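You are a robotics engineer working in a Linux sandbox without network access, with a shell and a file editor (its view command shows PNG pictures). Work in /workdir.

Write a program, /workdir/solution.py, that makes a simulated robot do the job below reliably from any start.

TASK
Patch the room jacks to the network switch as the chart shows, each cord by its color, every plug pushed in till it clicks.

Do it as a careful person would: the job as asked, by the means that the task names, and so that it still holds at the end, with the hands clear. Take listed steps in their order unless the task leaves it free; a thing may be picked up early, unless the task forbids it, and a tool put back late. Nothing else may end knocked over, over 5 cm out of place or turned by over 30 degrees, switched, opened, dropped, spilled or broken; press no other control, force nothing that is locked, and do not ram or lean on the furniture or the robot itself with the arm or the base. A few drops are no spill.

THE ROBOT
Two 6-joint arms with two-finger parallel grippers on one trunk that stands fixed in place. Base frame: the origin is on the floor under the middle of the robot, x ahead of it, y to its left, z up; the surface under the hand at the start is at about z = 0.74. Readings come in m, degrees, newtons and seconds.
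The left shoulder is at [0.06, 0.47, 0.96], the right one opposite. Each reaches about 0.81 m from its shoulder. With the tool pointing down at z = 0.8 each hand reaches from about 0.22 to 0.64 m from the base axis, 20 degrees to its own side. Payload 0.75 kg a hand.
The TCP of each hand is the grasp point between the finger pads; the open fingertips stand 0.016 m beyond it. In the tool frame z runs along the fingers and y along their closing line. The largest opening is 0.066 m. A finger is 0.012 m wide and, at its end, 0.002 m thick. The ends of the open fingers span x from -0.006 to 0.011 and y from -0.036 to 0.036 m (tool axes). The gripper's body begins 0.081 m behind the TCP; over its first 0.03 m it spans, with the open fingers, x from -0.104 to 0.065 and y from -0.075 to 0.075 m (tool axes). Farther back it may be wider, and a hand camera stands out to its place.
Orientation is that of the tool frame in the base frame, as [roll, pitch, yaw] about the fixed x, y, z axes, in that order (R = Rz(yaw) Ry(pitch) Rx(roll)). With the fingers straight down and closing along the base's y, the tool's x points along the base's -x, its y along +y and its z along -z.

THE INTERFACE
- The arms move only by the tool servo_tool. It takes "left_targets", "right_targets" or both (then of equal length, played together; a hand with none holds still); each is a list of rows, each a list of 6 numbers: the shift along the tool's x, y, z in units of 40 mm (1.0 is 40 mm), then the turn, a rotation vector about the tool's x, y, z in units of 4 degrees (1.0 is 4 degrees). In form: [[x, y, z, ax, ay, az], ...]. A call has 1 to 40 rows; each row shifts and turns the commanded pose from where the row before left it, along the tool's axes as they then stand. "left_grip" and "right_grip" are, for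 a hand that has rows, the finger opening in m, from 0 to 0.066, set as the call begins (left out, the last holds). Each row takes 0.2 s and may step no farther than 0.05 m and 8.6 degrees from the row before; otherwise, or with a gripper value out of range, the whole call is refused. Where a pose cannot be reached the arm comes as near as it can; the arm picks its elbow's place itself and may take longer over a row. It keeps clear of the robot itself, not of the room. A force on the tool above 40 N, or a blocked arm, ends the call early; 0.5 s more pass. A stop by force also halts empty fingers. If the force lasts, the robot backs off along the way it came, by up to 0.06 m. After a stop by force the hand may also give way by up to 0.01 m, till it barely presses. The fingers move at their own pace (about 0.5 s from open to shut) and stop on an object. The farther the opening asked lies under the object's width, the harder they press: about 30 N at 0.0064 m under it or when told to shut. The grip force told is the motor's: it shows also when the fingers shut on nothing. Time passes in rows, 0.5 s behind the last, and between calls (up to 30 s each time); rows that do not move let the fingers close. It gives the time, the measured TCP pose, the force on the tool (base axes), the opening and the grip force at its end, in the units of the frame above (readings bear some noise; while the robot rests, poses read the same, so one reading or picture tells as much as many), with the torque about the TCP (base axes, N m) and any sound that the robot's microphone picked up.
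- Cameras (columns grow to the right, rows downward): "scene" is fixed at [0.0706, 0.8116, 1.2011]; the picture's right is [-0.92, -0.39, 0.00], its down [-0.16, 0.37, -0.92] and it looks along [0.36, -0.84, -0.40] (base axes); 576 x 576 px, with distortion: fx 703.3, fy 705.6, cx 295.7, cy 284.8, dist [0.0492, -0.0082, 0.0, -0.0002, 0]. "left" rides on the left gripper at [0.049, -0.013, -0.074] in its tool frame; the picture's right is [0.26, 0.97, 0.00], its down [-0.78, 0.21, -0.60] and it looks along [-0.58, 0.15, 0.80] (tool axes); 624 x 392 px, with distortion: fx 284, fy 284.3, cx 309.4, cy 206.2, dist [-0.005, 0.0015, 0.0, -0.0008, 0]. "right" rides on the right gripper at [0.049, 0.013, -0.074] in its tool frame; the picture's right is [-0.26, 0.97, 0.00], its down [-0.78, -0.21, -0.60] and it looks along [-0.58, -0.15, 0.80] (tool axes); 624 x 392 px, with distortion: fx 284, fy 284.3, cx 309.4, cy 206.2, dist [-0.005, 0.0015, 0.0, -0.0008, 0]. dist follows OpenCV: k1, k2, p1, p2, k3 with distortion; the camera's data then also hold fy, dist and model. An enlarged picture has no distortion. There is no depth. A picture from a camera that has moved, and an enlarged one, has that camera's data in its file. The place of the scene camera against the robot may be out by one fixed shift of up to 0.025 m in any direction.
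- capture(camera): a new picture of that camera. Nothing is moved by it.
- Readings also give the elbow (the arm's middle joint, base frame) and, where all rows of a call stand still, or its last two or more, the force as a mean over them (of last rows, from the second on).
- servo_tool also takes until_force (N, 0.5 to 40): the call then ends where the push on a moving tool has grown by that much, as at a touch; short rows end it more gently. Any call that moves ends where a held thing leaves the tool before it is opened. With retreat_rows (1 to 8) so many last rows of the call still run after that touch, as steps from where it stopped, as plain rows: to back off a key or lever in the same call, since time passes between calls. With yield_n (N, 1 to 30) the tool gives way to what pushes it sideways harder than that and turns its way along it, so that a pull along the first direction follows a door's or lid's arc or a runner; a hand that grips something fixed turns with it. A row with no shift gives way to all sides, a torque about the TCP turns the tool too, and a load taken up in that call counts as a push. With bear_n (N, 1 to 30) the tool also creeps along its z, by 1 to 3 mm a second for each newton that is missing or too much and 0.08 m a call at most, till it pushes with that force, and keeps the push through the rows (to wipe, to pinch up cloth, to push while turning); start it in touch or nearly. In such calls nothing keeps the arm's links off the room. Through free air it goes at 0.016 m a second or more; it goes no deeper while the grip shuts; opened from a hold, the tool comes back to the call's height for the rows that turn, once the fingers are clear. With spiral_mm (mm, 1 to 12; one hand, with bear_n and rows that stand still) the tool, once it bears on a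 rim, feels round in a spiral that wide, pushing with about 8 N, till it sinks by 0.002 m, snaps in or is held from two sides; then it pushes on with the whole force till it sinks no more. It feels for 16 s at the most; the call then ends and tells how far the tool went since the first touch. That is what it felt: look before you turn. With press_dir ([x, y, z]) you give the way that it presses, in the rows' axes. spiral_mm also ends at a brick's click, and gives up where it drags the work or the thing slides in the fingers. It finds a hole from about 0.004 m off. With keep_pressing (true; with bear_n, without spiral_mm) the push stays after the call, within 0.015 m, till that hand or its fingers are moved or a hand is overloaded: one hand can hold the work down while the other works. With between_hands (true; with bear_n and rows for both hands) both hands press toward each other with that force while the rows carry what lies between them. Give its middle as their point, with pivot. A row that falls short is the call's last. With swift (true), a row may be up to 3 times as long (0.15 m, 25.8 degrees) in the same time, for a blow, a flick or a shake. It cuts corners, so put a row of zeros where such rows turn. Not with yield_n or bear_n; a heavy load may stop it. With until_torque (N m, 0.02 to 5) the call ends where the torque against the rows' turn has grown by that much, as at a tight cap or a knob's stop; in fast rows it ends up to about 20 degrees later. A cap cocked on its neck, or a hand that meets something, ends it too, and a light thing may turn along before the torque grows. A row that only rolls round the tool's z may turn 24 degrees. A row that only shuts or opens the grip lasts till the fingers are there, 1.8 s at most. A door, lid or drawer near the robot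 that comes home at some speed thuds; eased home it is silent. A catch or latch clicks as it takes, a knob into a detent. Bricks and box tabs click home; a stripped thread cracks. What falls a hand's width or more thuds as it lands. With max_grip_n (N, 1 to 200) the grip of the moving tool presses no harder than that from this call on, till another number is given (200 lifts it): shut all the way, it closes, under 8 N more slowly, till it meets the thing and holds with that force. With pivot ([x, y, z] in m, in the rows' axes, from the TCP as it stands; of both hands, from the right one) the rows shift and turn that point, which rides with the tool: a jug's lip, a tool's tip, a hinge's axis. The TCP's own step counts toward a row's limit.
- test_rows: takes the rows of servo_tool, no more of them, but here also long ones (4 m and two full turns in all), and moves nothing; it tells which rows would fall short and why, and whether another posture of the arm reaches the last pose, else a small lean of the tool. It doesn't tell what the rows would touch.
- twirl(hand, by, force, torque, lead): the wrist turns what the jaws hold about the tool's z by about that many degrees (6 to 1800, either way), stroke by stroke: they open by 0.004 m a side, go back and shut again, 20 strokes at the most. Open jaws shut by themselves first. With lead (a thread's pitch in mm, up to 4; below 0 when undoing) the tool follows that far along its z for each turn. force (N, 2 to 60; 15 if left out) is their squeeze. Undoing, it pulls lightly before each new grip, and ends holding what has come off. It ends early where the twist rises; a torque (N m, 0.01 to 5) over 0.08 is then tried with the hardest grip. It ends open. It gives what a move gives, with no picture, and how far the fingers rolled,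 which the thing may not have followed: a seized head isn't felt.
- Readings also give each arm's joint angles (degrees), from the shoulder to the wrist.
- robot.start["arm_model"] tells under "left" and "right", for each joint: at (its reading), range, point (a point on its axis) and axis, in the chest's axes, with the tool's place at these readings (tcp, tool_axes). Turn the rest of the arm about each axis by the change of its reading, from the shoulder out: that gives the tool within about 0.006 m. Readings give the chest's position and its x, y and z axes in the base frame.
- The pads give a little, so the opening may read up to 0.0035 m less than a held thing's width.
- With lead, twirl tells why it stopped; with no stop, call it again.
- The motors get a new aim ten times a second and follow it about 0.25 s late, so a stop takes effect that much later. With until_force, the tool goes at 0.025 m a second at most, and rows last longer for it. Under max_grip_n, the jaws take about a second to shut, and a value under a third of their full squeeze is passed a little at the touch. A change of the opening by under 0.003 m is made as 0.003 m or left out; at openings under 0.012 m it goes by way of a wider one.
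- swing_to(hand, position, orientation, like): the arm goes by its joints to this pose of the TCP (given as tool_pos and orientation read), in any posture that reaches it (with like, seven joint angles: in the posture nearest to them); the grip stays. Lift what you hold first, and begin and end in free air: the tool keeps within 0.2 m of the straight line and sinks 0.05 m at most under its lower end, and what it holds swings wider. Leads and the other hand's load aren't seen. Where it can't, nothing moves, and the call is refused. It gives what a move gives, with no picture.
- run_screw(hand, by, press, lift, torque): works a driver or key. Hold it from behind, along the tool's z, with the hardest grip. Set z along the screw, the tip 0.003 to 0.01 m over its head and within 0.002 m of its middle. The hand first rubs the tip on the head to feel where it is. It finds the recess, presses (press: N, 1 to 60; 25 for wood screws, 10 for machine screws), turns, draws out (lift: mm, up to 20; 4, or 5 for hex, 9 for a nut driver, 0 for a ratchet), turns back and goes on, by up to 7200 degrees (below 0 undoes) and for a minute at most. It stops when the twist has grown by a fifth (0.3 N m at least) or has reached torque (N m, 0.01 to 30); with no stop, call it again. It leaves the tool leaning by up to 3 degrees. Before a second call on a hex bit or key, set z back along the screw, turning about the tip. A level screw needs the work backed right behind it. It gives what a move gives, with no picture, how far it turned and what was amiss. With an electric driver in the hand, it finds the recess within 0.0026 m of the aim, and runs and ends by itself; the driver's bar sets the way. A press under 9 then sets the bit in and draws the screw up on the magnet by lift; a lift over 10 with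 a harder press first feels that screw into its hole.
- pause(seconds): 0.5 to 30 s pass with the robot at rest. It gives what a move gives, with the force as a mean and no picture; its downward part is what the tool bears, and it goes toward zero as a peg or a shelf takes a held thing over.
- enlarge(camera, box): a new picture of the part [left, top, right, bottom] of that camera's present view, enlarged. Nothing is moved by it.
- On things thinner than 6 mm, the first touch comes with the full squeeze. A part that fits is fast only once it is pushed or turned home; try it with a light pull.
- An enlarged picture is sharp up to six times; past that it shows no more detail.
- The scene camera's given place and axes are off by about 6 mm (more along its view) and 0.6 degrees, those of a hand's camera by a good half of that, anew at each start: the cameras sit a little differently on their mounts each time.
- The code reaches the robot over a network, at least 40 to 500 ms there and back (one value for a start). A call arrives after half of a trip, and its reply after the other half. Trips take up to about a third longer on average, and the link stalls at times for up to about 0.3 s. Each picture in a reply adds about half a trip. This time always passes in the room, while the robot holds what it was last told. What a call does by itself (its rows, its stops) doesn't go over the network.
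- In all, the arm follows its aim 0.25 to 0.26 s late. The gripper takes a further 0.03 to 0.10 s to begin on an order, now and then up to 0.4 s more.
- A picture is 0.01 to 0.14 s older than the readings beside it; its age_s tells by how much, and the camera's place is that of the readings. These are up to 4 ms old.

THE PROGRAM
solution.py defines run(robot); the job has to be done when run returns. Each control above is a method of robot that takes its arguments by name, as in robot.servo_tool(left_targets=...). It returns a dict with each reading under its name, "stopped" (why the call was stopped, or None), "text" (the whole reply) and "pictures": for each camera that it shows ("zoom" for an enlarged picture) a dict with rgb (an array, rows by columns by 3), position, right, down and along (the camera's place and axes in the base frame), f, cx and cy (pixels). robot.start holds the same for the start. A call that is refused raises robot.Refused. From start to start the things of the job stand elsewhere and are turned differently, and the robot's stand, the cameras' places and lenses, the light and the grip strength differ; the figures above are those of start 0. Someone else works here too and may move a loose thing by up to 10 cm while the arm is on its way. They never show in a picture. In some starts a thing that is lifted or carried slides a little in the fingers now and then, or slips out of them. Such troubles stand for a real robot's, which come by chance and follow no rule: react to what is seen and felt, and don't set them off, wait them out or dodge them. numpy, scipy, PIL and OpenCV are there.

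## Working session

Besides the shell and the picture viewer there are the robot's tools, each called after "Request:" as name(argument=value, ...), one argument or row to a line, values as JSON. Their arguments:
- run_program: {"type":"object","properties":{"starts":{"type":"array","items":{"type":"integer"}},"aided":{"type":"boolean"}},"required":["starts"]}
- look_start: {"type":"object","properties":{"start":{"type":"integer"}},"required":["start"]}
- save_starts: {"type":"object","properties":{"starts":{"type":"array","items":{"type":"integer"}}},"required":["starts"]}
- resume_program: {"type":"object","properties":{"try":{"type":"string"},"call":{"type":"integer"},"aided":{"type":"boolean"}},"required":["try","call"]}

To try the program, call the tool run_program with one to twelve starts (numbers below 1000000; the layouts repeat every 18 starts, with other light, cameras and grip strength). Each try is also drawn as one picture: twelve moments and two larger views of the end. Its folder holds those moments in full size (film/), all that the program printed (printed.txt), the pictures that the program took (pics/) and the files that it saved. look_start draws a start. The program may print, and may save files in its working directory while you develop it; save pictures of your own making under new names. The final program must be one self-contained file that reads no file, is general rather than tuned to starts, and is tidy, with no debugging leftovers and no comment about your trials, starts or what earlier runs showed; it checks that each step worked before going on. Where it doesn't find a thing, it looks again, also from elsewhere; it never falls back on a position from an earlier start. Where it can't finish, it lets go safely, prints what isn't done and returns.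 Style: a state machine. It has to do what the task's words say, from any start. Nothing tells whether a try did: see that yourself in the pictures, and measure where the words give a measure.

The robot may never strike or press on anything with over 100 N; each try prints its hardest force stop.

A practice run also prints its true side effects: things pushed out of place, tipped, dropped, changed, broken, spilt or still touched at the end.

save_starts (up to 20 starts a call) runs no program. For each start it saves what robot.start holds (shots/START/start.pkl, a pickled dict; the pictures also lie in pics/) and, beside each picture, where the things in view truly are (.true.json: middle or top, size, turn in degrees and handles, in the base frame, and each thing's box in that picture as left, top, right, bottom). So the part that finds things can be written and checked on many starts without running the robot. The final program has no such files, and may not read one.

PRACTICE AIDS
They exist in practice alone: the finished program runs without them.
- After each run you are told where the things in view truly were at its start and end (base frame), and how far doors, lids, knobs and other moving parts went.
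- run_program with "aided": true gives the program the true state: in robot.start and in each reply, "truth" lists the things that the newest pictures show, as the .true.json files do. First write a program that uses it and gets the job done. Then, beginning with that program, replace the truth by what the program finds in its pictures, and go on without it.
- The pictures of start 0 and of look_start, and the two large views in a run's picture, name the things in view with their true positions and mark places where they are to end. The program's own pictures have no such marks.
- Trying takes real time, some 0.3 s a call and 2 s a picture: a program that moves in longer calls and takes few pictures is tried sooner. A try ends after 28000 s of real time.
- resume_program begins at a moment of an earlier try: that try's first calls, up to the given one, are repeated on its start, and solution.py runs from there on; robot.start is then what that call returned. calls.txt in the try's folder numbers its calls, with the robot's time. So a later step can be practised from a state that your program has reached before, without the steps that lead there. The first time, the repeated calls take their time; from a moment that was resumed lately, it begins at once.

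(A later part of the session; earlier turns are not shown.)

```bash
cd /workdir; sed -n 401,790p src/20_view.py
```

```text
def cone_outline(eye, spacing):
    """The sides of the cone behind the boot, and the rim of its end where that faces the eye."""
    out = unit(np.cross([1, 0, 0], eye))
    sides = straight_edges([([CONE[0, 0], 0, 0] + sign * out * CONE_RADII[0], [CONE[1, 0], 0, 0] + sign * out * CONE_RADII[1],
                             sign * out) for sign in (1, -1)], spacing)
    angles = np.linspace(-80, 80, int(7 * MM / spacing) if eye[0] < CONE[0, 0] else 0)[:, None] * DEG
    radial = np.sin(angles) * out + np.cos(angles) * np.cross(out, [1, 0, 0])
    rim = [CONE[0, 0], 0, 0] + CONE_RADII[0] * radial, np.cross([1, 0, 0], radial), radial
    return [np.vstack(parts) for parts in zip(sides, rim)]


def contact_outline():
    top, segments = NOSE[1, 2], []
    for y in CONTACT_Y:
        segments += [((CONTACT_X[0], y + side * 0.25 * MM, top), (CONTACT_X[1], y + side * 0.25 * MM, top), (0, side, 0))
                     for side in (1, -1)]
        segments.append(((CONTACT_X[0], y - 0.1 * MM, top), (CONTACT_X[0], y + 0.1 * MM, top), (-1, 0, 0)))
    return straight_edges(segments, 2 * MM)


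def unhidden(eye, outline):
    """The part of an outline that the plug itself doesn't hide from the eye."""
    ray = outline[0][:, None] + unit(eye - outline[0])[:, None] * np.arange(0.7, 30, 1.0)[:, None] * MM
    hidden = np.zeros(ray.shape[:2], bool)
    for box, rounding in ((BOOT, BOOT_ROUNDING), (NOSE, NOSE_ROUNDING)):
        beyond = abs(ray - box.mean(0)) - (box[1] - box[0]) / 2 + rounding
        hidden |= np.linalg.norm(np.maximum(beyond, 0), axis=2) < rounding - 0.1 * MM
    radius = np.interp(ray[..., 0], CONE[:, 0], CONE_RADII, left=CORD_RADIUS, right=0)
    hidden |= np.linalg.norm(ray[..., 1:], axis=2) < radius - 0.2 * MM
    return [part[~hidden.any(1)] for part in outline]


def plug_outlines(eye, spacing):
    """The visible outlines of the boot and of the nose."""
    nose = box_outline(eye, NOSE, NOSE_ROUNDING, spacing)
    return (unhidden(eye, box_outline(eye, BOOT, BOOT_ROUNDING, spacing)),
            unhidden(eye, [part[nose[0][:, 0] > 1 * MM] for part in nose]))


def plug_by_colour(colour):
    def outline(view, pose):
        boot, nose = plug_outlines(view.eye(pose), 1.0 * MM)
        return [Edges(*boot, -view.likeness(colour), "step", 0.05), Edges(*nose, -view.likeness("grey"), "step", 0.05)]
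    return outline


def plug_by_contrast(masked, depth=0.0):
    """All edges of a plug whose nose may be this deep in a jack."""
    def outline(view, pose):
        eye = view.eye(pose)
        boot, nose = plug_outlines(eye, 0.8 * MM)
        parts = [boot, unhidden(eye, cone_outline(eye, 1.0 * MM)), unhidden(eye, corner_outline(eye, BOOT, BOOT_ROUNDING))]
        edges = [Edges(*part, view.tone, "any", 0.1, masked) for part in parts + [nose] * (depth < 1.5 * MM)]
        if view.focal * MM > 6 * np.linalg.norm(eye) and eye[2] > BOOT[1, 2] and depth < 1.5 * MM:
            edges.append(Edges(*unhidden(eye, contact_outline()), view.tone[..., 2], "step", 0.1, masked))
        return edges
    return outline


def rate_plug(view, colour, pose, shifts):
    """How well a plug explains the picture (up to 1) at the pose, moved by each of the shifts (tool axes)."""
    eye = view.eye(pose)
    boot, nose = plug_outlines(eye, 3.5 * MM)
    in_boot = grid([-20, -14, -8, -3], [-4.5, 0, 4.5], [-3, 5]) * MM
    in_nose = grid([2, 5, 8, 11], [-4, 0, 4], [-2, 4]) * MM
    in_cone = grid([-34, -31, -28, -25], [-1, 1], [1]) * MM
    off_boot, off_nose = boot[0] + 2.2 * MM * boot[2], nose[0] + 2.2 * MM * nose[2]
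    parts = ((in_boot[~behind_box(eye, in_boot, NOSE)], colour, 0.4),
             (in_nose[~behind_box(eye, in_nose, BOOT)], "grey", 0.45),
             (in_cone, colour, 0.15),
             (off_boot[~behind_box(eye, off_boot, CONE)], colour, -0.45),
             (off_nose, colour, -0.1), (off_nose, "grey", -0.15))
    rating = np.zeros(len(shifts))
    for points, name, weight in parts:
        if len(points):
            pixels = view.project(apply(pose, points) + shifts[:, None])
            clear = sample(view.clear, pixels)
            rating += weight * (sample(view.likeness(name), pixels) * clear).sum(1) / np.maximum(clear.sum(1), 0.55 * len(points))
    return rating


def shift_onto_plug(view, colour, pose, wide):
    """The pose, shifted by up to that much to where a plug explains the picture best, and its rating."""
    shifts = grid(*[np.linspace(-wide, wide, 9)] * 3)
    rating = rate_plug(view, colour, pose, shifts)
    best = (rating - np.linalg.norm(shifts, axis=1)).argmax()
    return shifted(pose, shifts[best]), rating[best]


def match_plug(view, tool, colour, place, headings):
    """The best pose (tool frame) of a plug that lies with its boot near the place, and its rating."""
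    to_tool = inverse(tool)
    sight = apply(to_tool, place) - view.mount[:3, 3]
    across = unit(np.cross(sight, to_tool[:3, 2] + [0.01, 0.02, 0]))
    axes = np.array([across, unit(np.cross(sight, across)), unit(sight)])
    steep = max(0.3, -unit(sight) @ to_tool[:3, 2])
    shifts = grid(np.arange(-6, 6.1, 2), np.arange(-6, 6.1, 2), np.array([-10, 0, 10]) / steep) * MM @ axes
    best = (-1.0, None)
    for yaw in headings:
        pose = to_tool @ frame(place, yaw=yaw) @ frame((-BOOT[:, 0].mean(), 0, 0))
        rating = rate_plug(view, colour, pose, shifts)
        if rating.max() > best[0]:
            best = (rating.max(), shifted(pose, shifts[rating.argmax()]))
    return best[1], best[0]


def fit_plug(view, starts, deviations, masked=True, depth=0.0):
    """The best fit of a plug (tool frame) from several start poses, and the share of its outline that fits."""
    best = (starts[0], 0.0)
    for start in starts:
        pose, share, count = fit_pose([view], plug_by_contrast(masked, depth), start, deviations, (1.2, 0.7, 0.4, 0.25, 0.25), starts[0])
        best = max(best, (pose, share * min(1.0, count / 40)), key=lambda fit: fit[1])
        if best[1] > 0.8:
            break
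    return best


def contact_contrast(view, pose):
    """How strongly the contacts' stripes show on the top of the nose; None if that isn't in sight."""
    across = np.linspace(-4, 4, 49) * MM
    points = grid(np.linspace(9.6, 12.2, 5) * MM, across, [NOSE[1, 2]])
    eye, pixels = view.eye(pose), view.project(apply(pose, points))
    hidden = behind_box(eye, points, BOOT) | (sample(view.clear, pixels) < 0.5)
    stripe = np.linalg.norm(pixels[6] - pixels[0])
    if eye[2] < 0.3 * np.linalg.norm(eye) or stripe < 3.5 or hidden.mean() > 0.6:
        return None
    tone = sample(view.tone[..., 2], pixels).reshape(5, -1)
    window = np.hanning(len(across)) * ~hidden.reshape(5, -1)
    mean = (tone * window).sum() / window.sum()
    waves = np.exp(2j * np.pi * across / (CONTACT_Y[1] - CONTACT_Y[0]))
    return 2 * abs(((tone - mean) * window * waves).sum(1)).sum() / window.sum() / mean


def right_way_round(view, pose):
    """The outline of a plug is the same upside down; its contacts tell which way it lies."""
    flipped = pose @ frame(roll=180)
    top, bottom = contact_contrast(view, pose), contact_contrast(view, flipped)
    return flipped if (top is not None and top < LEAST_CONTACT_CONTRAST) or (bottom or 0) > LEAST_CONTACT_CONTRAST else pose


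def fit_lying_plug(view, colour, pose, rolls):
    """The pose of a plug that may lie rolled from the given pose, and the share of its outline that fits."""
    best = (pose, 0.0)
    for roll in rolls:
        start, deviations = pose @ frame(roll=roll), spread(5, (10 if roll else 5, 5, 12))
        rough, _, _ = fit_pose([view], plug_by_colour(colour), start, deviations, (3, 2, 1))
        fit, share = fit_plug(view, [rough, start] + [rough @ frame((x * MM, 0, 0)) for x in (-2, 2)], deviations)
        if share > best[1] + 0.08 * (roll != 0):
            best = (fit, share)
        if best[1] > 0.75:
            break
    return best


def fit_held_plug(view, pose, depth=0.0):
    """The plug may have slid between the pads, or swivelled about them."""
    pivot = frame(apply(inverse(pose), BETWEEN_TIPS) * [1, 0, 1])
    changes = sorted(itertools.product((0, -2, 2), (0, -2, 2), (0, -7, 7, -15, 15)), key=lambda c: abs(c[0]) + abs(c[1]) + abs(c[2]) / 4)
    starts = [pose @ pivot @ frame((x * MM, 0, z * MM), pitch=pitch) @ inverse(pivot) for x, z, pitch in changes]
    return fit_plug(view, starts, spread((3, 0.7, 3), (2, 8, 2)), masked=False, depth=depth)


def shortfalls(view, panel, jacks):
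    """For those of the plugged jacks whose plugs show: how much farther each stands out than the deepest of them."""
    depths = {}
    for jack, colour in jacks.items():
        starts = [panel @ frame((depth - NOSE[1, 0], JACK_Y[jack], 0)) for depth in SEATED_DEPTH - np.array([0, -2, 2, 4, 6, 8, 10]) * MM]
        pose, share = fit_plug(view.of_colour(colour), starts, spread((3, 1.5, 0.1), (1, 2, 2)), depth=SEATED_DEPTH)
        boot = sample(view.likeness(colour), view.project(apply(pose, grid([-21, -17, -13, -9, -5], [-4, 0, 4], [6]) * MM))).mean()
        note("  seated", jack, colour, rpy(inverse(starts[0]) @ pose), round(share, 2), round(float(boot), 2))  #D
        snap(f"seated{jack}", view, [(plugpts(view, pose), (0, 255, 255))])  #D
        if share > 0.55 and boot > 0.6:
            depths[jack] = (inverse(panel) @ pose)[0, 3]
    return {jack: max(depths.values()) - depth for jack, depth in depths.items()} if len(depths) > 1 else {}


def boot_places(view, tool, colour, middle, half_size):
    """Places on the table, within the given rectangle, where the colour lies thicker than a cord."""
    xs, ys = (np.arange(m - h, m + h, MM) for m, h in zip(middle, half_size))
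    points = grid(xs, ys, [TABLE_Z + BOOT[1, 2]]).reshape(len(xs), len(ys), 3)
    seen = sample(view.likeness(colour) * view.clear, view.project(apply(inverse(tool), points)))
    thick = cv2.GaussianBlur(seen, (0, 0), 4.5)
    peaks = np.argwhere((thick == cv2.dilate(thick, np.ones((13, 13), np.uint8))) & (thick > 0.5))
    places = []
    for index in sorted(map(tuple, peaks), key=lambda at: -thick[at]):
        if all(np.linalg.norm(points[index] - other) > 7 * MM for other in places):
            places.append(points[index])
    return places


def levelled(pose):
    """A plug's pose with the boot where it is, but neither rolled nor pitched."""
    return frame(apply(pose, BOOT.mean(0)), yaw=heading(pose)) @ frame(-BOOT.mean(0))


# ---------------------------------------------------------------- cords

def match_cord(view, colour, pose, wide):
    """The pose of a place on a cord, moved aside and turned onto the cord that shows there, and its rating (up to 1)."""
    strips = grid([-5, -1.3, 0, 1.3, 5], np.linspace(-11, 11, 12), [-4])[:, [1, 0, 2]].reshape(5, -1, 3) * MM
    changes = grid(np.arange(-wide, wide + 0.1 * MM, 0.5 * MM), np.arange(-30, 31, 6))
    poses = [pose @ frame((0, aside, 0), yaw=yaw) for aside, yaw in changes]
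    pixels = view.project(np.array([apply(each, strips) for each in poses]))
    clear = sample(view.clear, pixels)
    shares = (sample(view.likeness(colour), pixels) * clear).sum(2) / np.maximum(clear.sum(2), 7)
    rating = shares @ [-0.5, 0.33, 0.34, 0.33, -0.5]
    best = (rating - abs(changes) @ [8, 0.001]).argmax()
    return poses[best], rating[best]


class TopView:
    """The cords on the table before the panel, put together from several views. Places are given in the base frame."""

    CELL, STRIDE = 1.5 * MM, 6 * MM
    AXES = np.arange(-0.33, 0.012, CELL), np.arange(-0.48, 0.48, CELL)

    def __init__(self, panel):
        self.origin = panel @ frame((self.AXES[0][0], self.AXES[1][0], 0))
        self.places = apply(panel, grid(*self.AXES, [TABLE_Z + CORD_RADIUS - JACK_Z])).reshape(len(self.AXES[0]), -1, 3)
        self.colours = np.zeros((*self.places.shape[:2], len(COLOURS)), np.float32)
        self.steepness = np.zeros(self.places.shape[:2], np.float32)
        self.eyes = []

    def add(self, view, tool):
        """Each place is taken from the view that looks down on it most steeply."""
        eye, pixels = apply(tool, view.mount[:3, 3]), view.project(apply(inverse(tool), self.places))
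        steepness = unit(eye - self.places)[..., 2] * (sample(view.clear, pixels) > 0.99)
        better = steepness > 1.1 * self.steepness
        self.colours[better] = np.stack([sample(view.likeness(colour), pixels) for colour in COLOURS], -1)[better]
        self.steepness[better] = steepness[better]
        self.eyes.append(eye)

    def at(self, image, points):
        return sample(image, apply(inverse(self.origin), points)[..., 1::-1] / self.CELL)

    def clutter(self, points, but=None):
        """The share of the points (last axis but one) that have a cord or a plug under them, but of the given colour."""
        return (self.at(self.colours, points) * [colour != but for colour in COLOURS]).max(-1).mean(-1)

    def follow(self, colour, starts, length, taken=np.zeros((0, 3))):
        """The way that a cord takes, under other things too, from one of the start poses on: points a stride apart.
        It only crosses itself and the points that are taken by its other end."""
        own = np.ascontiguousarray(self.colours[..., COLOURS.index(colour)])
        covered = cv2.dilate(np.maximum(self.colours.sum(2) - own, self.steepness == 0), np.ones((3, 3), np.uint8))
        ways, angles = np.array([start[None, :3, 3] for start in starts]), np.array([heading(start) for start in starts])
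        scores, lost, best = 0 * angles, 0 * angles, (0, ways[0])
        for _ in range(int(length / self.STRIDE)):
            before, turns = grid(np.arange(len(ways)), [-24, -16, -8, -3, 0, 3, 8, 16, 24]).T
            angles = angles[before] + turns
            ahead, aside = (np.column_stack([np.cos(a * DEG), np.sin(a * DEG), 0 * a]) for a in (angles, angles + 90))
            ends = ways[before, -1] + self.STRIDE * ahead
            passed = near(ends, ways[before, :-3], 6 * MM) | near(ends, taken, 6 * MM)
            ridge = self.at(own, ends) - np.minimum(*[self.at(own, ends + side * 9 * MM * aside) for side in (1, -1)])
            bare = (ridge > 0.25) & ~passed
            hidden = ~bare & (passed | (self.at(covered, ends) > 0.5) | (self.at(own, ends) > 0.5))
            scores = scores[before] + np.select([bare, hidden], [0.5 + 0.5 * ridge, 0.6], -0.4) - 0.8 * (turns / 24) ** 2
            lost = np.select([bare, hidden], [0, lost[before] + 1], lost[before] + 4)
            if lost.min() > 10:
                break
            order = np.argsort(-scores)
            _, distinct = np.unique(np.column_stack([ends / (2 * MM), angles / 12])[order].round(), axis=0, return_index=True)
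            order = order[np.sort(distinct)]
            keep = np.concatenate([order[lost[order] == count][:15 if count else 70] for count in range(11)])
            ways = np.concatenate([ways[before[keep]], ends[keep, None]], axis=1)
            angles, scores, lost = angles[keep], scores[keep], lost[keep]
            best = max([best, *zip(scores[lost == 0], ways[lost == 0])], key=lambda each: each[0])
        return best[1]

    def starts_at(self, plug):
        """Poses from which the cord of a plug may be seen to leave; that of a plugged one hangs above the table."""
        ends = [apply(plug, (CONE[0, 0], aside * MM, 0)) for aside in (0, -2.5, 2.5, -5, 5)]
        shown = [eye + (end - eye) * (LYING_Z - eye[2]) / (end[2] - eye[2]) for eye in self.eyes for end in ends]
        return [frame(place, yaw=heading(plug) + 180 + yaw) for place in shown for yaw in (0, -15, 15)]

    def tail(self, colour, plug, seated):
        """Places where the cord lies bare behind a plug of the given pose, away from the cord's seated plug, if any:
        poses that point toward the plug, and how far along the cord they are."""
        taken = np.vstack([np.zeros((0, 3))] + [self.follow(colour, self.starts_at(pose), 0.2) for pose in seated])
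        way = self.follow(colour, self.starts_at(plug), 0.22, taken)[:25]
        bare = (self.at(self.colours, way)[:, COLOURS.index(colour)] > 0.35) & ~near(way, taken, 9 * MM)
        return [(pose_along(*way[k - 1:k + 2][::-1]), k * self.STRIDE) for k in range(2, len(way) - 1, 2) if bare[k - 1:k + 2].all()]

    def far_end(self, colour, plug):
        """About where a plug of the cord lies, given the pose of its other plug or None; None if the cord can't be followed."""
        if plug is None:
            shown = self.places[(self.colours[..., COLOURS.index(colour)] > 0.7) & (abs(self.AXES[1]) < 0.35)]
            starts = [frame(place, yaw=yaw) for place in shown[::len(shown) // 12 + 1] for yaw in range(0, 360, 15)]
        else:
            starts = self.starts_at(plug)
        way = self.follow(colour, starts, CORD_LENGTH) if starts else []
        note("  far end", colour, len(way))  #D
        if len(way) * self.STRIDE < CORD_LENGTH * (0.1 if plug is None else 0.5):
            return None
        return pose_along(*way[-9:-6]) @ frame((-CONE[0, 0], 0, 0))


def near(points, others, reach):
    return (np.linalg.norm(others - points[:, None], axis=2) < reach).any(1)


def pose_along(before, place, after):
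    return frame((*place[:2], LYING_Z), yaw=np.arctan2(*(after - before)[1::-1]) / DEG)


# ---------------------------------------------------------------- chart

# The plane behind the panel in which the chart is sought (panel frame), and the chart's layout in its own units.
CHART_AREA = np.array([[0.245, -0.42, -0.03], [0.245, 0.42, 0.2]])
CHART_LINE, CHART_ROW, CHART_CELLS, CHART_CELL_HEIGHT = 160, 36, ((-98, -6), (175, 258)), 27


def lettering(view, pixels):
    """The shape of the word at this grid of pixel places: its ink scaled to one size, and its width by its height.
    None if it isn't all in sight."""
    if sample(view.clear, pixels).min() < 0.99:
        return None
    tone = sample(view.tone[..., 0], pixels)
    ink = abs(tone - np.median(tone))
    ink /= np.percentile(ink, 98) + 1e-6
    _, _, stats, _ = cv2.connectedComponentsWithStats((ink > 0.55).astype(np.uint8))
    rows, columns = ink.shape
    letters = np.array([(x, y, x + w, y + h) for x, y, w, h, _ in stats[1:]
                        if 0.22 * rows < h < 0.99 * rows and x > 0 and x + w < columns])
    if not len(letters):
        return None
    (left, top), (right, bottom) = letters[:, :2].min(0), letters[:, 2:].max(0)
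    shape = cv2.GaussianBlur(cv2.resize(ink[top:bottom, left:right], (48, 20), interpolation=cv2.INTER_AREA), (0, 0), 0.8)
    return unit((shape - shape.mean()).ravel()), (right - left) / (bottom - top)


def jack_label(view, panel, jack):
    across, up = np.linspace(14.6, -14.6, 117) * MM + JACK_Y[jack], np.linspace(33, 13, 80) * MM
    return lettering(view, view.project(apply(panel, grid([0], across, up))).reshape(117, 80, 2).swapaxes(0, 1))


def level_lines(mask):
    """The long, thin and nearly level lines in a mask of 1 mm a pixel, each as its two ends."""
    thick = cv2.dilate(cv2.morphologyEx(mask, cv2.MORPH_OPEN, np.ones((13, 3), np.uint8)), np.ones((3, 3), np.uint8))
    count, labels, stats, _ = cv2.connectedComponentsWithStats(mask & ~thick)
    lines = []
    for label in range(1, count):
        if stats[label, 2] > max(70, 3 * stats[label, 3]):
            rows, columns = np.nonzero(labels == label)
            ends = np.array([columns.min(), columns.max()])
            lines.append(np.column_stack([ends, np.polyval(np.polyfit(columns, rows, 1), ends)]))
    return lines


def chart_cells(view, panel):
    """The lettering of the chart's cells that are in sight, by the colour of their line and its end (0 is the left one)."""
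    def pixels_of(places):
        wall = CHART_AREA[1] - np.concatenate([0 * places[..., :1], places], -1) * MM
        return view.project(apply(panel, wall))

    def whole(line):
        return sample(view.clear, pixels_of(line + [[-10, 0], [10, 0]])).min() > 0.99

    width, height = np.diff(CHART_AREA, axis=0)[0, 1:] / MM
    wall = pixels_of(np.stack(np.meshgrid(np.arange(width), np.arange(height)), -1))
    masks = [(sample(view.likeness(colour) * view.clear, wall) > 0.3).astype(np.uint8) for colour in COLOURS]
    for lines in map(np.array, itertools.product(*[filter(whole, level_lines(mask)) for mask in masks])):
        ranks = lines[:, 0, 1].argsort().argsort()
        ends = np.array([(x, rank * CHART_ROW) for rank in ranks for x in (0, CHART_LINE)], float)
        mapping, _ = cv2.findHomography(ends, lines.reshape(-1, 2))
        if mapping is None or abs(cv2.perspectiveTransform(ends[None], mapping) - lines.reshape(-1, 2)).max() > 5:
            continue
        cells = {}
        for (colour, rank), (end, span) in itertools.product(zip(COLOURS, ranks), enumerate(CHART_CELLS)):
            down = rank * CHART_ROW + np.arange(-CHART_CELL_HEIGHT / 2, CHART_CELL_HEIGHT / 2, 0.5)
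            cell = np.stack(np.meshgrid(np.arange(*span, 0.5), down), -1)
            cells[colour, end] = lettering(view, pixels_of(cv2.perspectiveTransform(cell, mapping)))
        return {key: word for key, word in cells.items() if word}
    return {}


def same_word(word, labels):
    """The key of the label that clearly reads like the word, or None."""
    ratings = sorted((word[0] @ shape - 0.5 * abs(np.log(word[1] / ratio)), key) for key, (shape, ratio) in labels.items())
    note("   word", [(round(float(r), 2), k) for r, k in ratings[-2:]])  #D
    return ratings[-1][1] if ratings[-1][0] > max(0.65, ratings[-2][0] + 0.12) else None
```

```bash
cd /workdir; cat tmp/s.sh tmp/l.sh tmp/jj.py; ls runs | tail; tmp/s.sh 030 | awk '/start47/,/start48/' | cut -c1-200
```

```text
#!/bin/sh
# s.sh run: one line per plan with what followed
for d in /workdir/runs/$1*; do echo "== $d"; python3 - $d <<'PY'
import sys,re
line=''
for l in open(sys.argv[1]+'/log.txt'):
    l=re.sub(r'\s+',' ',l.strip()); n=l.split(']')[0][1:]
    if ' PLAN ' in l:
        print(line); m=re.match(r'\[(\d+)\] PLAN (\w)\w+ (\w+) \[(.*?)\] jack (\d+) grasp \[(.*?)\] (\d+) rest (None|\[.*?\])',l)
        f=lambda s,ix:','.join('%.0f'%float(s.strip('[]').split()[i]) for i in ix)
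        line=f"{m[1]} {m[2].upper()} {m[3]}({f(m[4],(0,1,5))})>{m[5]} g({f(m[6],(0,1,2))})"+('' if m[8]=='None' else f" rest({f(m[8],(0,1,5))})")+''.join(' '+w for w in re.findall(r'VAGUE|TAIL\d+|CONE',l))
    elif 'SETBACK' in l: line+=f" !{n}:"+l.split('SETBACK')[1][:60]
    elif 'STATE aim' in l: line+=' aim'
    elif 'STATE release' in l: line+=' OK'+last
    elif 'STATE verify' in l or 'STATE withdraw' in l: line+=' '+l.split()[-1]+n
    elif 'NOTE' in l: line+=' '+l
    elif ' tip ' in l and ' N ' in l: last='@'+l.split()[2]
    elif '!!' in l and 'snap' not in l: line+=f" {n}:"+l.split('!!')[1][:40]
print(line)
PY
done
#!/bin/sh
# l.sh RUN from to [width] : a part of a run's log
awk -v a=$2 -v b=$3 '{n=$1; gsub(/[\[\]]/,"",n); if (n+0>=a && n+0<=b) print}' /workdir/runs/$1/log.txt | sed 's/  */ /g; s/\[ /[/g; s/ \]/]/g' | grep -v "calib misfit\|option" | cut -c1-${4:-170}
import sys,cv2,glob,numpy as np
# jj.py run cols scale start:call[:name] ... : montage over several starts
run=sys.argv[1]; cols=int(sys.argv[2]); sc=float(sys.argv[3]); ims=[]
for a in sys.argv[4:]:
    p=a.split(':'); d=sorted(glob.glob(f'/workdir/runs/{run}_start{p[0]}'))[0]
    for n in p[1].split(','):
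        if n[0]=='p':
            sys.path.insert(0,'/workdir/dev'); import replay; replay.load(f'{run}_start{p[0]}'); fs=[replay.FILES[d][int(n[1:])]]
        else: fs=sorted(glob.glob(f'{d}/s{int(n):04d}_*.jpg'))[:1]
        for f in fs:
            im=cv2.imread(f)
            if '/pics/' in f: im=(255*(im/255.)**.7).astype(np.uint8)[::-1,::-1].copy()
            if sc!=1: im=cv2.resize(im,None,fx=sc,fy=sc,interpolation=cv2.INTER_AREA if sc<1 else cv2.INTER_CUBIC)
            cv2.putText(im,p[0]+':'+f.split('/')[-1][:-4],(3,14),0,0.5,(0,255,255),1); ims.append(im)
H=max(i.shape[0] for i in ims);W=max(i.shape[1] for i in ims); rows=(len(ims)+cols-1)//cols
M=np.zeros((rows*H,cols*W,3),np.uint8)
for k,i in enumerate(ims): M[k//cols*H:k//cols*H+i.shape[0],k%cols*W:k%cols*W+i.shape[1]]=i
cv2.imwrite('/workdir/tmp/m.png',M)
027_start44
027_start45
028_start39
028_start42
029_start39
029_start41
030_start46
030_start47
030_start48
030_start49
== /workdir/runs/030_start47

52 R green(-45,-112,76)>7 g(-13,-34,0) rest(-145,-40,76)
86 L green(-78,-101,19)>7 g(-0,-25,0) aim OK@16
123 L red(-27,46,-82)>1 g(24,0,0) rest(-115,100,-82) CONE
149 L red(-88,92,-85)>1 g(-0,-18,0) aim OK@12
186 L red(-91,33,-84)>8 g(-0,-38,0) aim OK@16
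223 L green(-111,18,88)>3 g(-0,-25,0)
226 L green(-111,18,88)>3 g(-0,-38,0)
228 L yellow(-36,148,-78)>5 g(16,-38,-0) aim OK@20
267 L yellow(-53,132,51)>10 g(-0,-38,0)
270 L yellow(-53,132,51)>10 g(-0,-25,0)
273 L yellow(-53,132,51)>10 g(-16,-32,-0)
276 L yellow(-53,132,51)>10 g(-15,0,0) rest(-145,-40,76) CONE
279 L yellow(-53,132,51)>10 g(-0,-38,0)
282 L yellow(-53,132,51)>10 g(-15,0,180) rest(-145,-40,76) CONE
285 L yellow(-53,132,51)>10 g(-0,0,2) rest(-145,-40,76) TAIL96
289 L green(-110,25,86)>3 g(-0,0,3) rest(-130,100,86) TAIL73
292 L yellow(-53,132,51)>10 g(-0,0,0) rest(-145,-40,76) CONE
295 R green(-110,25,86)>3 g(-6,-24,-14) rest(-130,80,61) TAIL155 !298: peek the plug is not where it was
305 L green(-110,19,86)>3 g(-0,0,0) rest(-130,-20,86) CONE
309 L green(-110,19,86)>3 g(-16,-18,0)
312 L green(-110,19,86)>3 g(-0,0,180) rest(-130,-20,86) CONE
315 L yellow(-53,131,51)>10 g(-0,0,2) rest(-145,-40,76) TAIL48
318 L blue(-142,-83,74)>6 g(-0,-25,0)
321 R green(-110,19,86)>3 g(-6,-24,-15) rest(-130,-20,86) TAIL132 !334: take the fingers don't hold the plug
343 L green(-110,20,86)>3 g(-0,-25,0)
347 L yellow(-53,132,51)>10 g(-0,-25,0) !361: carry another cord is caught in the fingers
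376 L yellow(-65,114,65)>10 g(-0,-38,0)
379 L yellow(-65,114,65)>10 g(-16,-32,-0)
382 L yellow(-65,114,65)>10 g(-0,0,0) rest(-130,-40,65) CONE
385 L yellow(-65,114,65)>10 g(-0,-25,0)
388 L yellow(-65,114,65)>10 g(-0,0,180) rest(-130,-40,65) CONE 405: ['heard: thud']
425 L yellow(-144,-37,-135)>10 g(-0,-32,0) !428: peek the plug is not where it was
455 L green(-88,15,78)>3 g(-0,-32,0)
459 L green(-88,15,78)>3 g(-0,-18,0)
462 L green(-88,15,78)>3 g(-0,0,0) rest(-130,80,78) CONE
465 R green(-88,15,78)>3 g(-9,-23,-23) rest(-130,80,78) TAIL156 !478: take the fingers don't hold the plug
489 L green(-89,12,81)>3 g(-16,-32,-0)
493 L green(-89,12,81)>3 g(-0,0,180) rest(-115,100,81) CONE
496 R green(-89,12,81)>3 g(-5,-25,-12) rest(-175,40,81) TAIL132 !509: take the fingers don't hold the plug
520 L green(-82,18,79)>3 g(-16,-18,0)
524 R green(-82,18,79)>3 g(-5,-24,-13) rest(-160,80,79) TAIL156 !537: take the fingers don't hold the plug
548 L green(-87,14,81)>3 g(-15,0,0) rest(-115,100,81) CONE
552 L green(-87,14,81)>3 g(-0,-32,0)
555 R green(-87,14,81)>3 g(-9,-23,-22) rest(-145,100,81) TAIL166 !568: take the fingers don't hold the plug
579 L green(-85,13,80)>3 g(-15,0,180) rest(-115,100,80) CONE
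583 L blue(-136,-92,67)>6 g(-16,-25,-0) aim OK@12
622 R green(-86,9,78)>3 g(-6,-24,-14) rest(-130,80,78) TAIL168 !625: peek the plug is not where it was
635 L green(-86,8,78)>3 g(-0,-18,0) aim OK@20
684 L blue(-191,64,89)>0 g(-0,-18,0) aim OK@16
732 L yellow(3,26,-0)>10 g(-0,0,16) rest(-115,160,50) VAGUE TAIL165
736 L yellow(3,26,-0)>10 g(-6,19,17) rest(-115,160,50) VAGUE TAIL165
739 L yellow(3,26,-0)>10 g(-0,0,-164) rest(-115,160,50) VAGUE TAIL165
743 L yellow(3,26,-0)>10 g(15,4,15) rest(-115,160,50) VAGUE TAIL165
746 L yellow(3,26,-0)>10 g(7,-24,18) rest(-115,180,50) VAGUE TAIL165
749 L yellow(3,26,-0)>10 g(-15,-4,15) rest(-100,120,50) VAGUE TAIL165
752 L yellow(3,26,-0)>10 g(6,-19,-163) rest(-115,160,50) VAGUE TAIL165
755 L yellow(3,26,-0)>10 g(10,24,17) rest(-115,160,50) VAGUE TAIL165
758 L yellow(3,26,-0)>10 g(-7,24,-162) rest(-115,160,50) VAGUE TAIL165
761 L yellow(3,26,-0)>10 g(15,4,-165) rest(-115,160,50) VAGUE TAIL165
764 L yellow(3,26,-0)>10 g(-15,-4,-165) rest(-100,120,50) VAGUE TAIL165
767 L yellow(3,26,-0)>10 g(22,-20,16) rest(-115,160,50) VAGUE TAIL165 !769: peek the plug is not where it was
786 L yellow(-176,41,-153)>10 g(-0,0,-43) rest(-160,-60,-153) VAGUE TAIL47
814 L yellow(-54,-38,11)>10 g(-0,0,-59) rest(-115,-140,11) TAIL115
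817 L yellow(-54,-38,11)>10 g(17,10,-60) rest(-115,-140,11) TAIL115
820 L yellow(-54,-38,11)>10 g(9,-14,-57) rest(-115,-140,11) TAIL115
823 L yellow(-54,-38,11)>10 g(-9,14,-57) rest(-115,-140,11) TAIL115 !825: peek the plug is not where it was
832 L yellow(-62,-36,1)>10 g(25,0,0) rest(-115,-160,1) CONE
835 L yellow(-62,-36,1)>10 g(25,0,0) rest(-115,-160,1) CONE
838 L yellow(-62,-36,1)>10 g(-0,0,-56) rest(-115,-140,1) TAIL131 !840: peek the plug is not where it was
847 L yellow(-58,-36,2)>10 g(25,0,0) rest(-115,-160,2) CONE
850 L yellow(-58,-36,2)>10 g(10,-13,-52) rest(-115,-160,2) TAIL107 864: ['stopped in row 11 (left hand): the fo !864: lay_down the left arm's move was cut short
876 L yellow(-74,-12,26)>10 g(-0,0,-44) rest(-115,-140,1) TAIL126
900 L yellow(-86,-5,31)>10 g(25,0,0) rest(-115,-160,6) CONE
903 L yellow(-86,-5,31)>10 g(-0,0,-37) rest(-115,-120,6) TAIL115 915: ['stopped in row 1 (left hand): the for
930 L yellow(-90,-54,-27)>10 g(36,-38,-0) !932: peek the plug is not where it was
941 L yellow(-102,-45,-34)>10 g(25,0,0) rest(-115,-160,-9) CONE
944 L yellow(-102,-45,-34)>10 g(36,-25,0)
946 L yellow(-85,-41,-34)>10 g(-0,0,26) rest(-115,-100,-84) TAIL141
970 L yellow(-101,-58,-60)>10 g(-0,0,-45) rest(-115,-120,-85) TAIL106 !972: peek the plug is not where it was
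979 L yellow(-98,-60,-66)>10 g(40,0,0) rest(-115,-160,-16) CONE
982 L yellow(-98,-60,-66)>10 g(-0,0,-24) rest(-115,-200,-66) TAIL107 !994: take the fingers don't hold the plug
1003 L yellow(-98,-60,-66)>10 g(25,0,0) rest(-115,-200,-16) CONE
1005 L yellow(-102,-59,-60)>10 g(-0,0,9) rest(-115,-120,-85) TAIL119
1042 L yellow(-113,-54,-66)>10 g(-8,-32,-0) !1045: peek the plug is not where it was
1053 L yellow(-104,-50,-53)>10 g(-0,0,-2) rest(-115,-100,-78) TAIL116
1079 L yellow(-108,-56,-50)>10 g(40,0,0) rest(-130,-100,-25) CONE
1105 L yellow(-89,-69,-54)>10 g(25,0,0) rest(-175,-80,-80) CONE
1107 L yellow(-94,-66,-54)>10 g(16,-25,0)
1109 L yellow(-94,-70,-50)>10 g(-0,0,-33) rest(-115,-100,-75) TAIL145
1112 L yellow(-94,-70,-50)>10 g(-25,0,0) rest(-115,-100,-75) CONE !1114: peek the plug is not where it was withdraw1136
== /workdir/runs/030_start48
```

```bash
cd /workdir; ls runs/030_start47 | head -50; python3 tmp/jj.py 030 4 0.62 47:226,270,276,285,289,309,315,318,343,347,361,379,388,455,459,462
```

```text
calls.txt
film
film.png
log.pkl
log.txt
pics
printed.txt
s0026_labels.jpg
s0027_labels.jpg
s0029_labels.jpg
s0031_labels.jpg
s0034_labels.jpg
s0036_chart.jpg
s0038_chart.jpg
s0040_scan.jpg
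s0041_plug.jpg
s0042_plug.jpg
s0043_plug.jpg
s0044_plug.jpg
s0045_plug.jpg
s0046_plug.jpg
s0048_scan.jpg
s0049_plug.jpg
s0050_plug.jpg
s0052_scan.jpg
s0055_sight.jpg
s0056_way.jpg
s0058_sight.jpg
s0060_sight.jpg
s0062_sight.jpg
s0073_scan.jpg
s0074_plug.jpg
s0076_scan.jpg
s0077_plug.jpg
s0079_scan.jpg
s0082_scan.jpg
s0084_scan.jpg
s0086_scan.jpg
s0088_sight.jpg
s0089_way.jpg
s0091_sight.jpg
s0093_sight.jpg
s0095_sight.jpg
s0100_held.jpg
s0102_held.jpg
s0103_jack.jpg
s0105_held.jpg
s0106_jack.jpg
s0117_scan.jpg
s0118_plug.jpg
```

View /workdir/tmp/m.png

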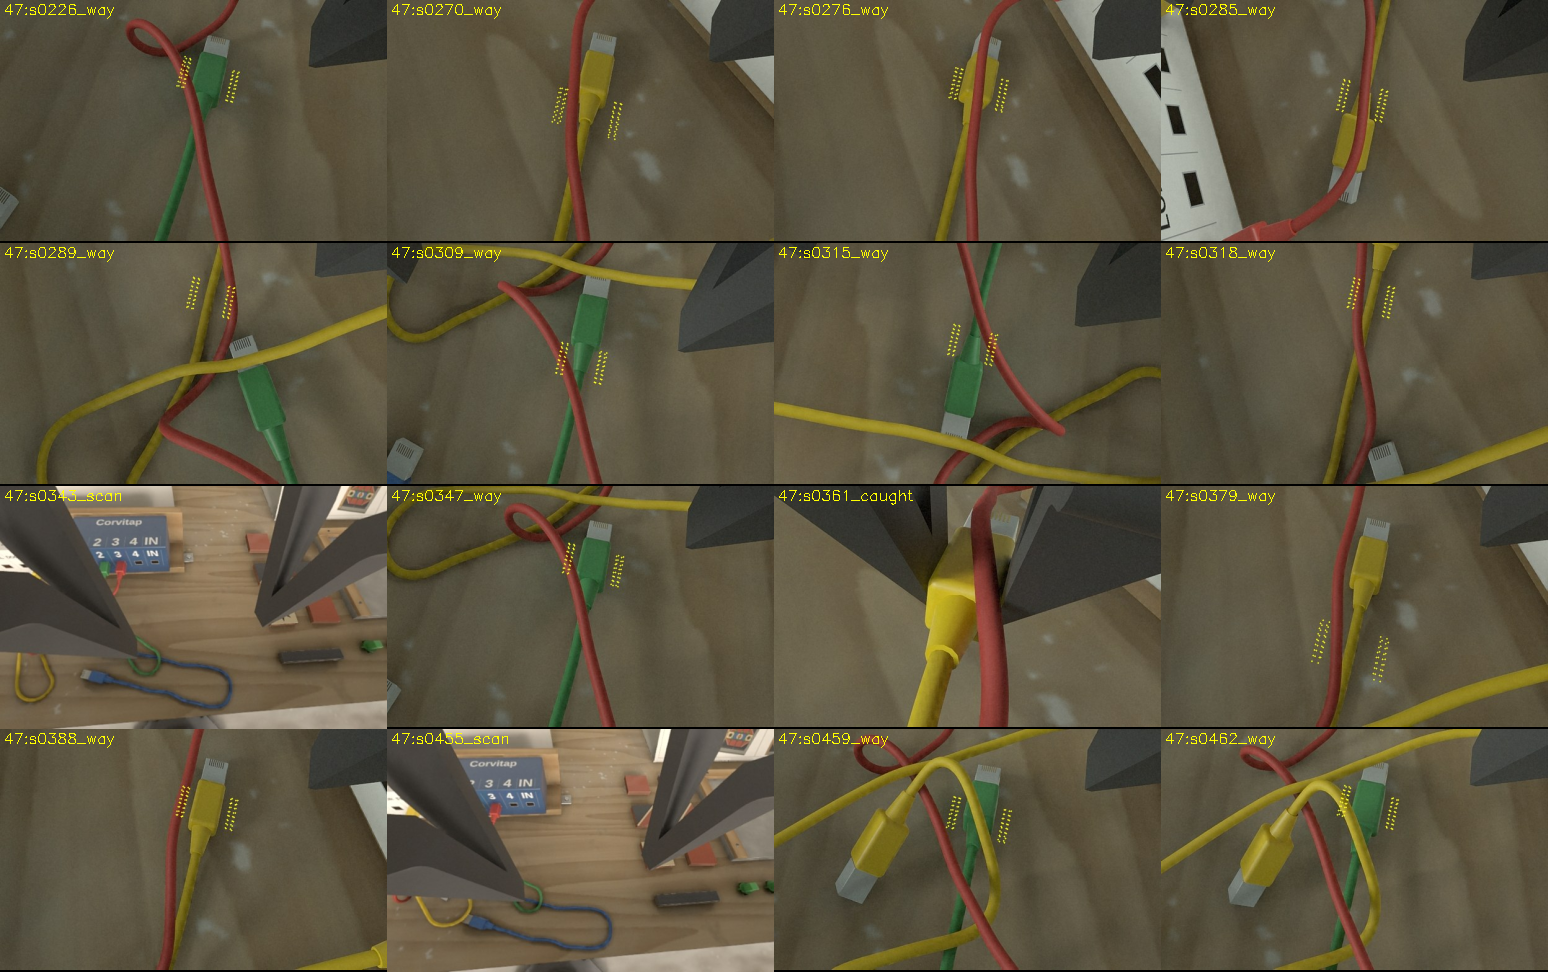

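```bash
cd /workdir; ls runs/030_start47 | grep -E "^s0(7[2-9]|[89])|^s1" | tr '\n' ' '; python3 tmp/jj.py 030 4 0.62 47:735,789,817,825,835,853,879,903,932,944,949,982,1008,1045,1082,1114
```

```text
s0720_nopanel.jpg s0720_scan.jpg s0721_plug.jpg s0723_scan.jpg s0726_scan.jpg s0727_plug.jpg s0729_scan.jpg s0731_scan.jpg s0732_plug.jpg s0735_cord.jpg s0736_way.jpg s0738_cord.jpg s0739_way.jpg s0742_cord.jpg s0743_way.jpg s0745_cord.jpg s0746_way.jpg s0748_cord.jpg s0749_way.jpg s0751_cord.jpg s0752_way.jpg s0754_cord.jpg s0755_way.jpg s0757_cord.jpg s0758_way.jpg s0760_cord.jpg s0761_way.jpg s0763_cord.jpg s0764_way.jpg s0766_cord.jpg s0767_way.jpg s0769_cord.jpg s0771_scan.jpg s0772_plug.jpg s0774_scan.jpg s0775_plug.jpg s0777_scan.jpg s0780_scan.jpg s0781_plug.jpg s0783_scan.jpg s0785_scan.jpg s0786_plug.jpg s0790_cord.jpg s0791_way.jpg s0794_cord.jpg s0796_cord.jpg s0798_cord.jpg s0809_scan.jpg s0810_plug.jpg s0812_scan.jpg s0814_scan.jpg s0816_cord.jpg s0817_way.jpg s0819_cord.jpg s0820_way.jpg s0822_cord.jpg s0823_way.jpg s0825_cord.jpg s0827_scan.jpg s0828_plug.jpg s0830_scan.jpg s0832_scan.jpg s0834_sight.jpg s0835_way.jpg s0837_sight.jpg s0838_way.jpg s0840_cord.jpg s0842_scan.jpg s0843_plug.jpg s0845_scan.jpg s0847_scan.jpg s0849_sight.jpg s0850_way.jpg s0852_cord.jpg s0853_way.jpg s0855_cord.jpg s0857_cord.jpg s0859_cord.jpg s0871_scan.jpg s0872_plug.jpg s0874_scan.jpg s0876_scan.jpg s0878_cord.jpg s0879_way.jpg s0881_cord.jpg s0883_cord.jpg s0885_cord.jpg s0895_scan.jpg s0896_plug.jpg s0898_scan.jpg s0900_scan.jpg s0902_sight.jpg s0903_way.jpg s0905_cord.jpg s0906_way.jpg s0908_cord.jpg s0910_cord.jpg s0912_cord.jpg s0922_scan.jpg s0923_plug.jpg s0924_plug.jpg s0926_scan.jpg s0927_plug.jpg s0928_plug.jpg s0930_scan.jpg s0932_sight.jpg s0934_scan.jpg s0935_plug.jpg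 s0936_plug.jpg s0938_scan.jpg s0939_plug.jpg s0941_scan.jpg s0943_sight.jpg s0944_way.jpg s0946_sight.jpg s0948_cord.jpg s0949_way.jpg s0951_cord.jpg s0953_cord.jpg s0955_cord.jpg s0965_scan.jpg s0966_plug.jpg s0968_scan.jpg s0970_scan.jpg s0972_cord.jpg s0974_scan.jpg s0975_plug.jpg s0977_nopanel.jpg s0977_scan.jpg s0979_scan.jpg s0981_sight.jpg s0982_way.jpg s0984_cord.jpg s0985_way.jpg s0987_cord.jpg s0989_cord.jpg s0991_cord.jpg s0999_scan.jpg s1001_scan.jpg s1003_scan.jpg s1005_sight.jpg s1007_cord.jpg s1008_way.jpg s1010_cord.jpg s1012_cord.jpg s1014_cord.jpg s1024_scan.jpg s1025_plug.jpg s1027_scan.jpg s1028_plug.jpg s1029_plug.jpg s1031_scan.jpg s1032_plug.jpg s1033_plug.jpg s1036_scan.jpg s1037_plug.jpg s1039_scan.jpg s1040_plug.jpg s1042_scan.jpg s1045_sight.jpg s1047_scan.jpg s1048_plug.jpg s1049_plug.jpg s1051_scan.jpg s1053_scan.jpg s1055_cord.jpg s1056_way.jpg s1058_cord.jpg s1060_cord.jpg s1062_cord.jpg s1072_scan.jpg s1073_plug.jpg s1074_plug.jpg s1076_scan.jpg s1077_plug.jpg s1079_scan.jpg s1081_sight.jpg s1082_way.jpg s1084_sight.jpg s1086_sight.jpg s1088_sight.jpg s1098_scan.jpg s1099_plug.jpg s1100_plug.jpg s1102_scan.jpg s1103_plug.jpg s1105_scan.jpg s1107_sight.jpg s1109_sight.jpg s1111_cord.jpg s1112_way.jpg s1114_sight.jpg s1116_scan.jpg s1117_plug.jpg s1118_plug.jpg s1120_scan.jpg s1121_plug.jpg s1122_plug.jpg s1123_plug.jpg s1125_scan.jpg s1126_plug.jpg s1127_plug.jpg s1130_scan.jpg s1131_plug.jpg s1133_scan.jpg s1134_plug.jpg s1136_scan.jpg 
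```

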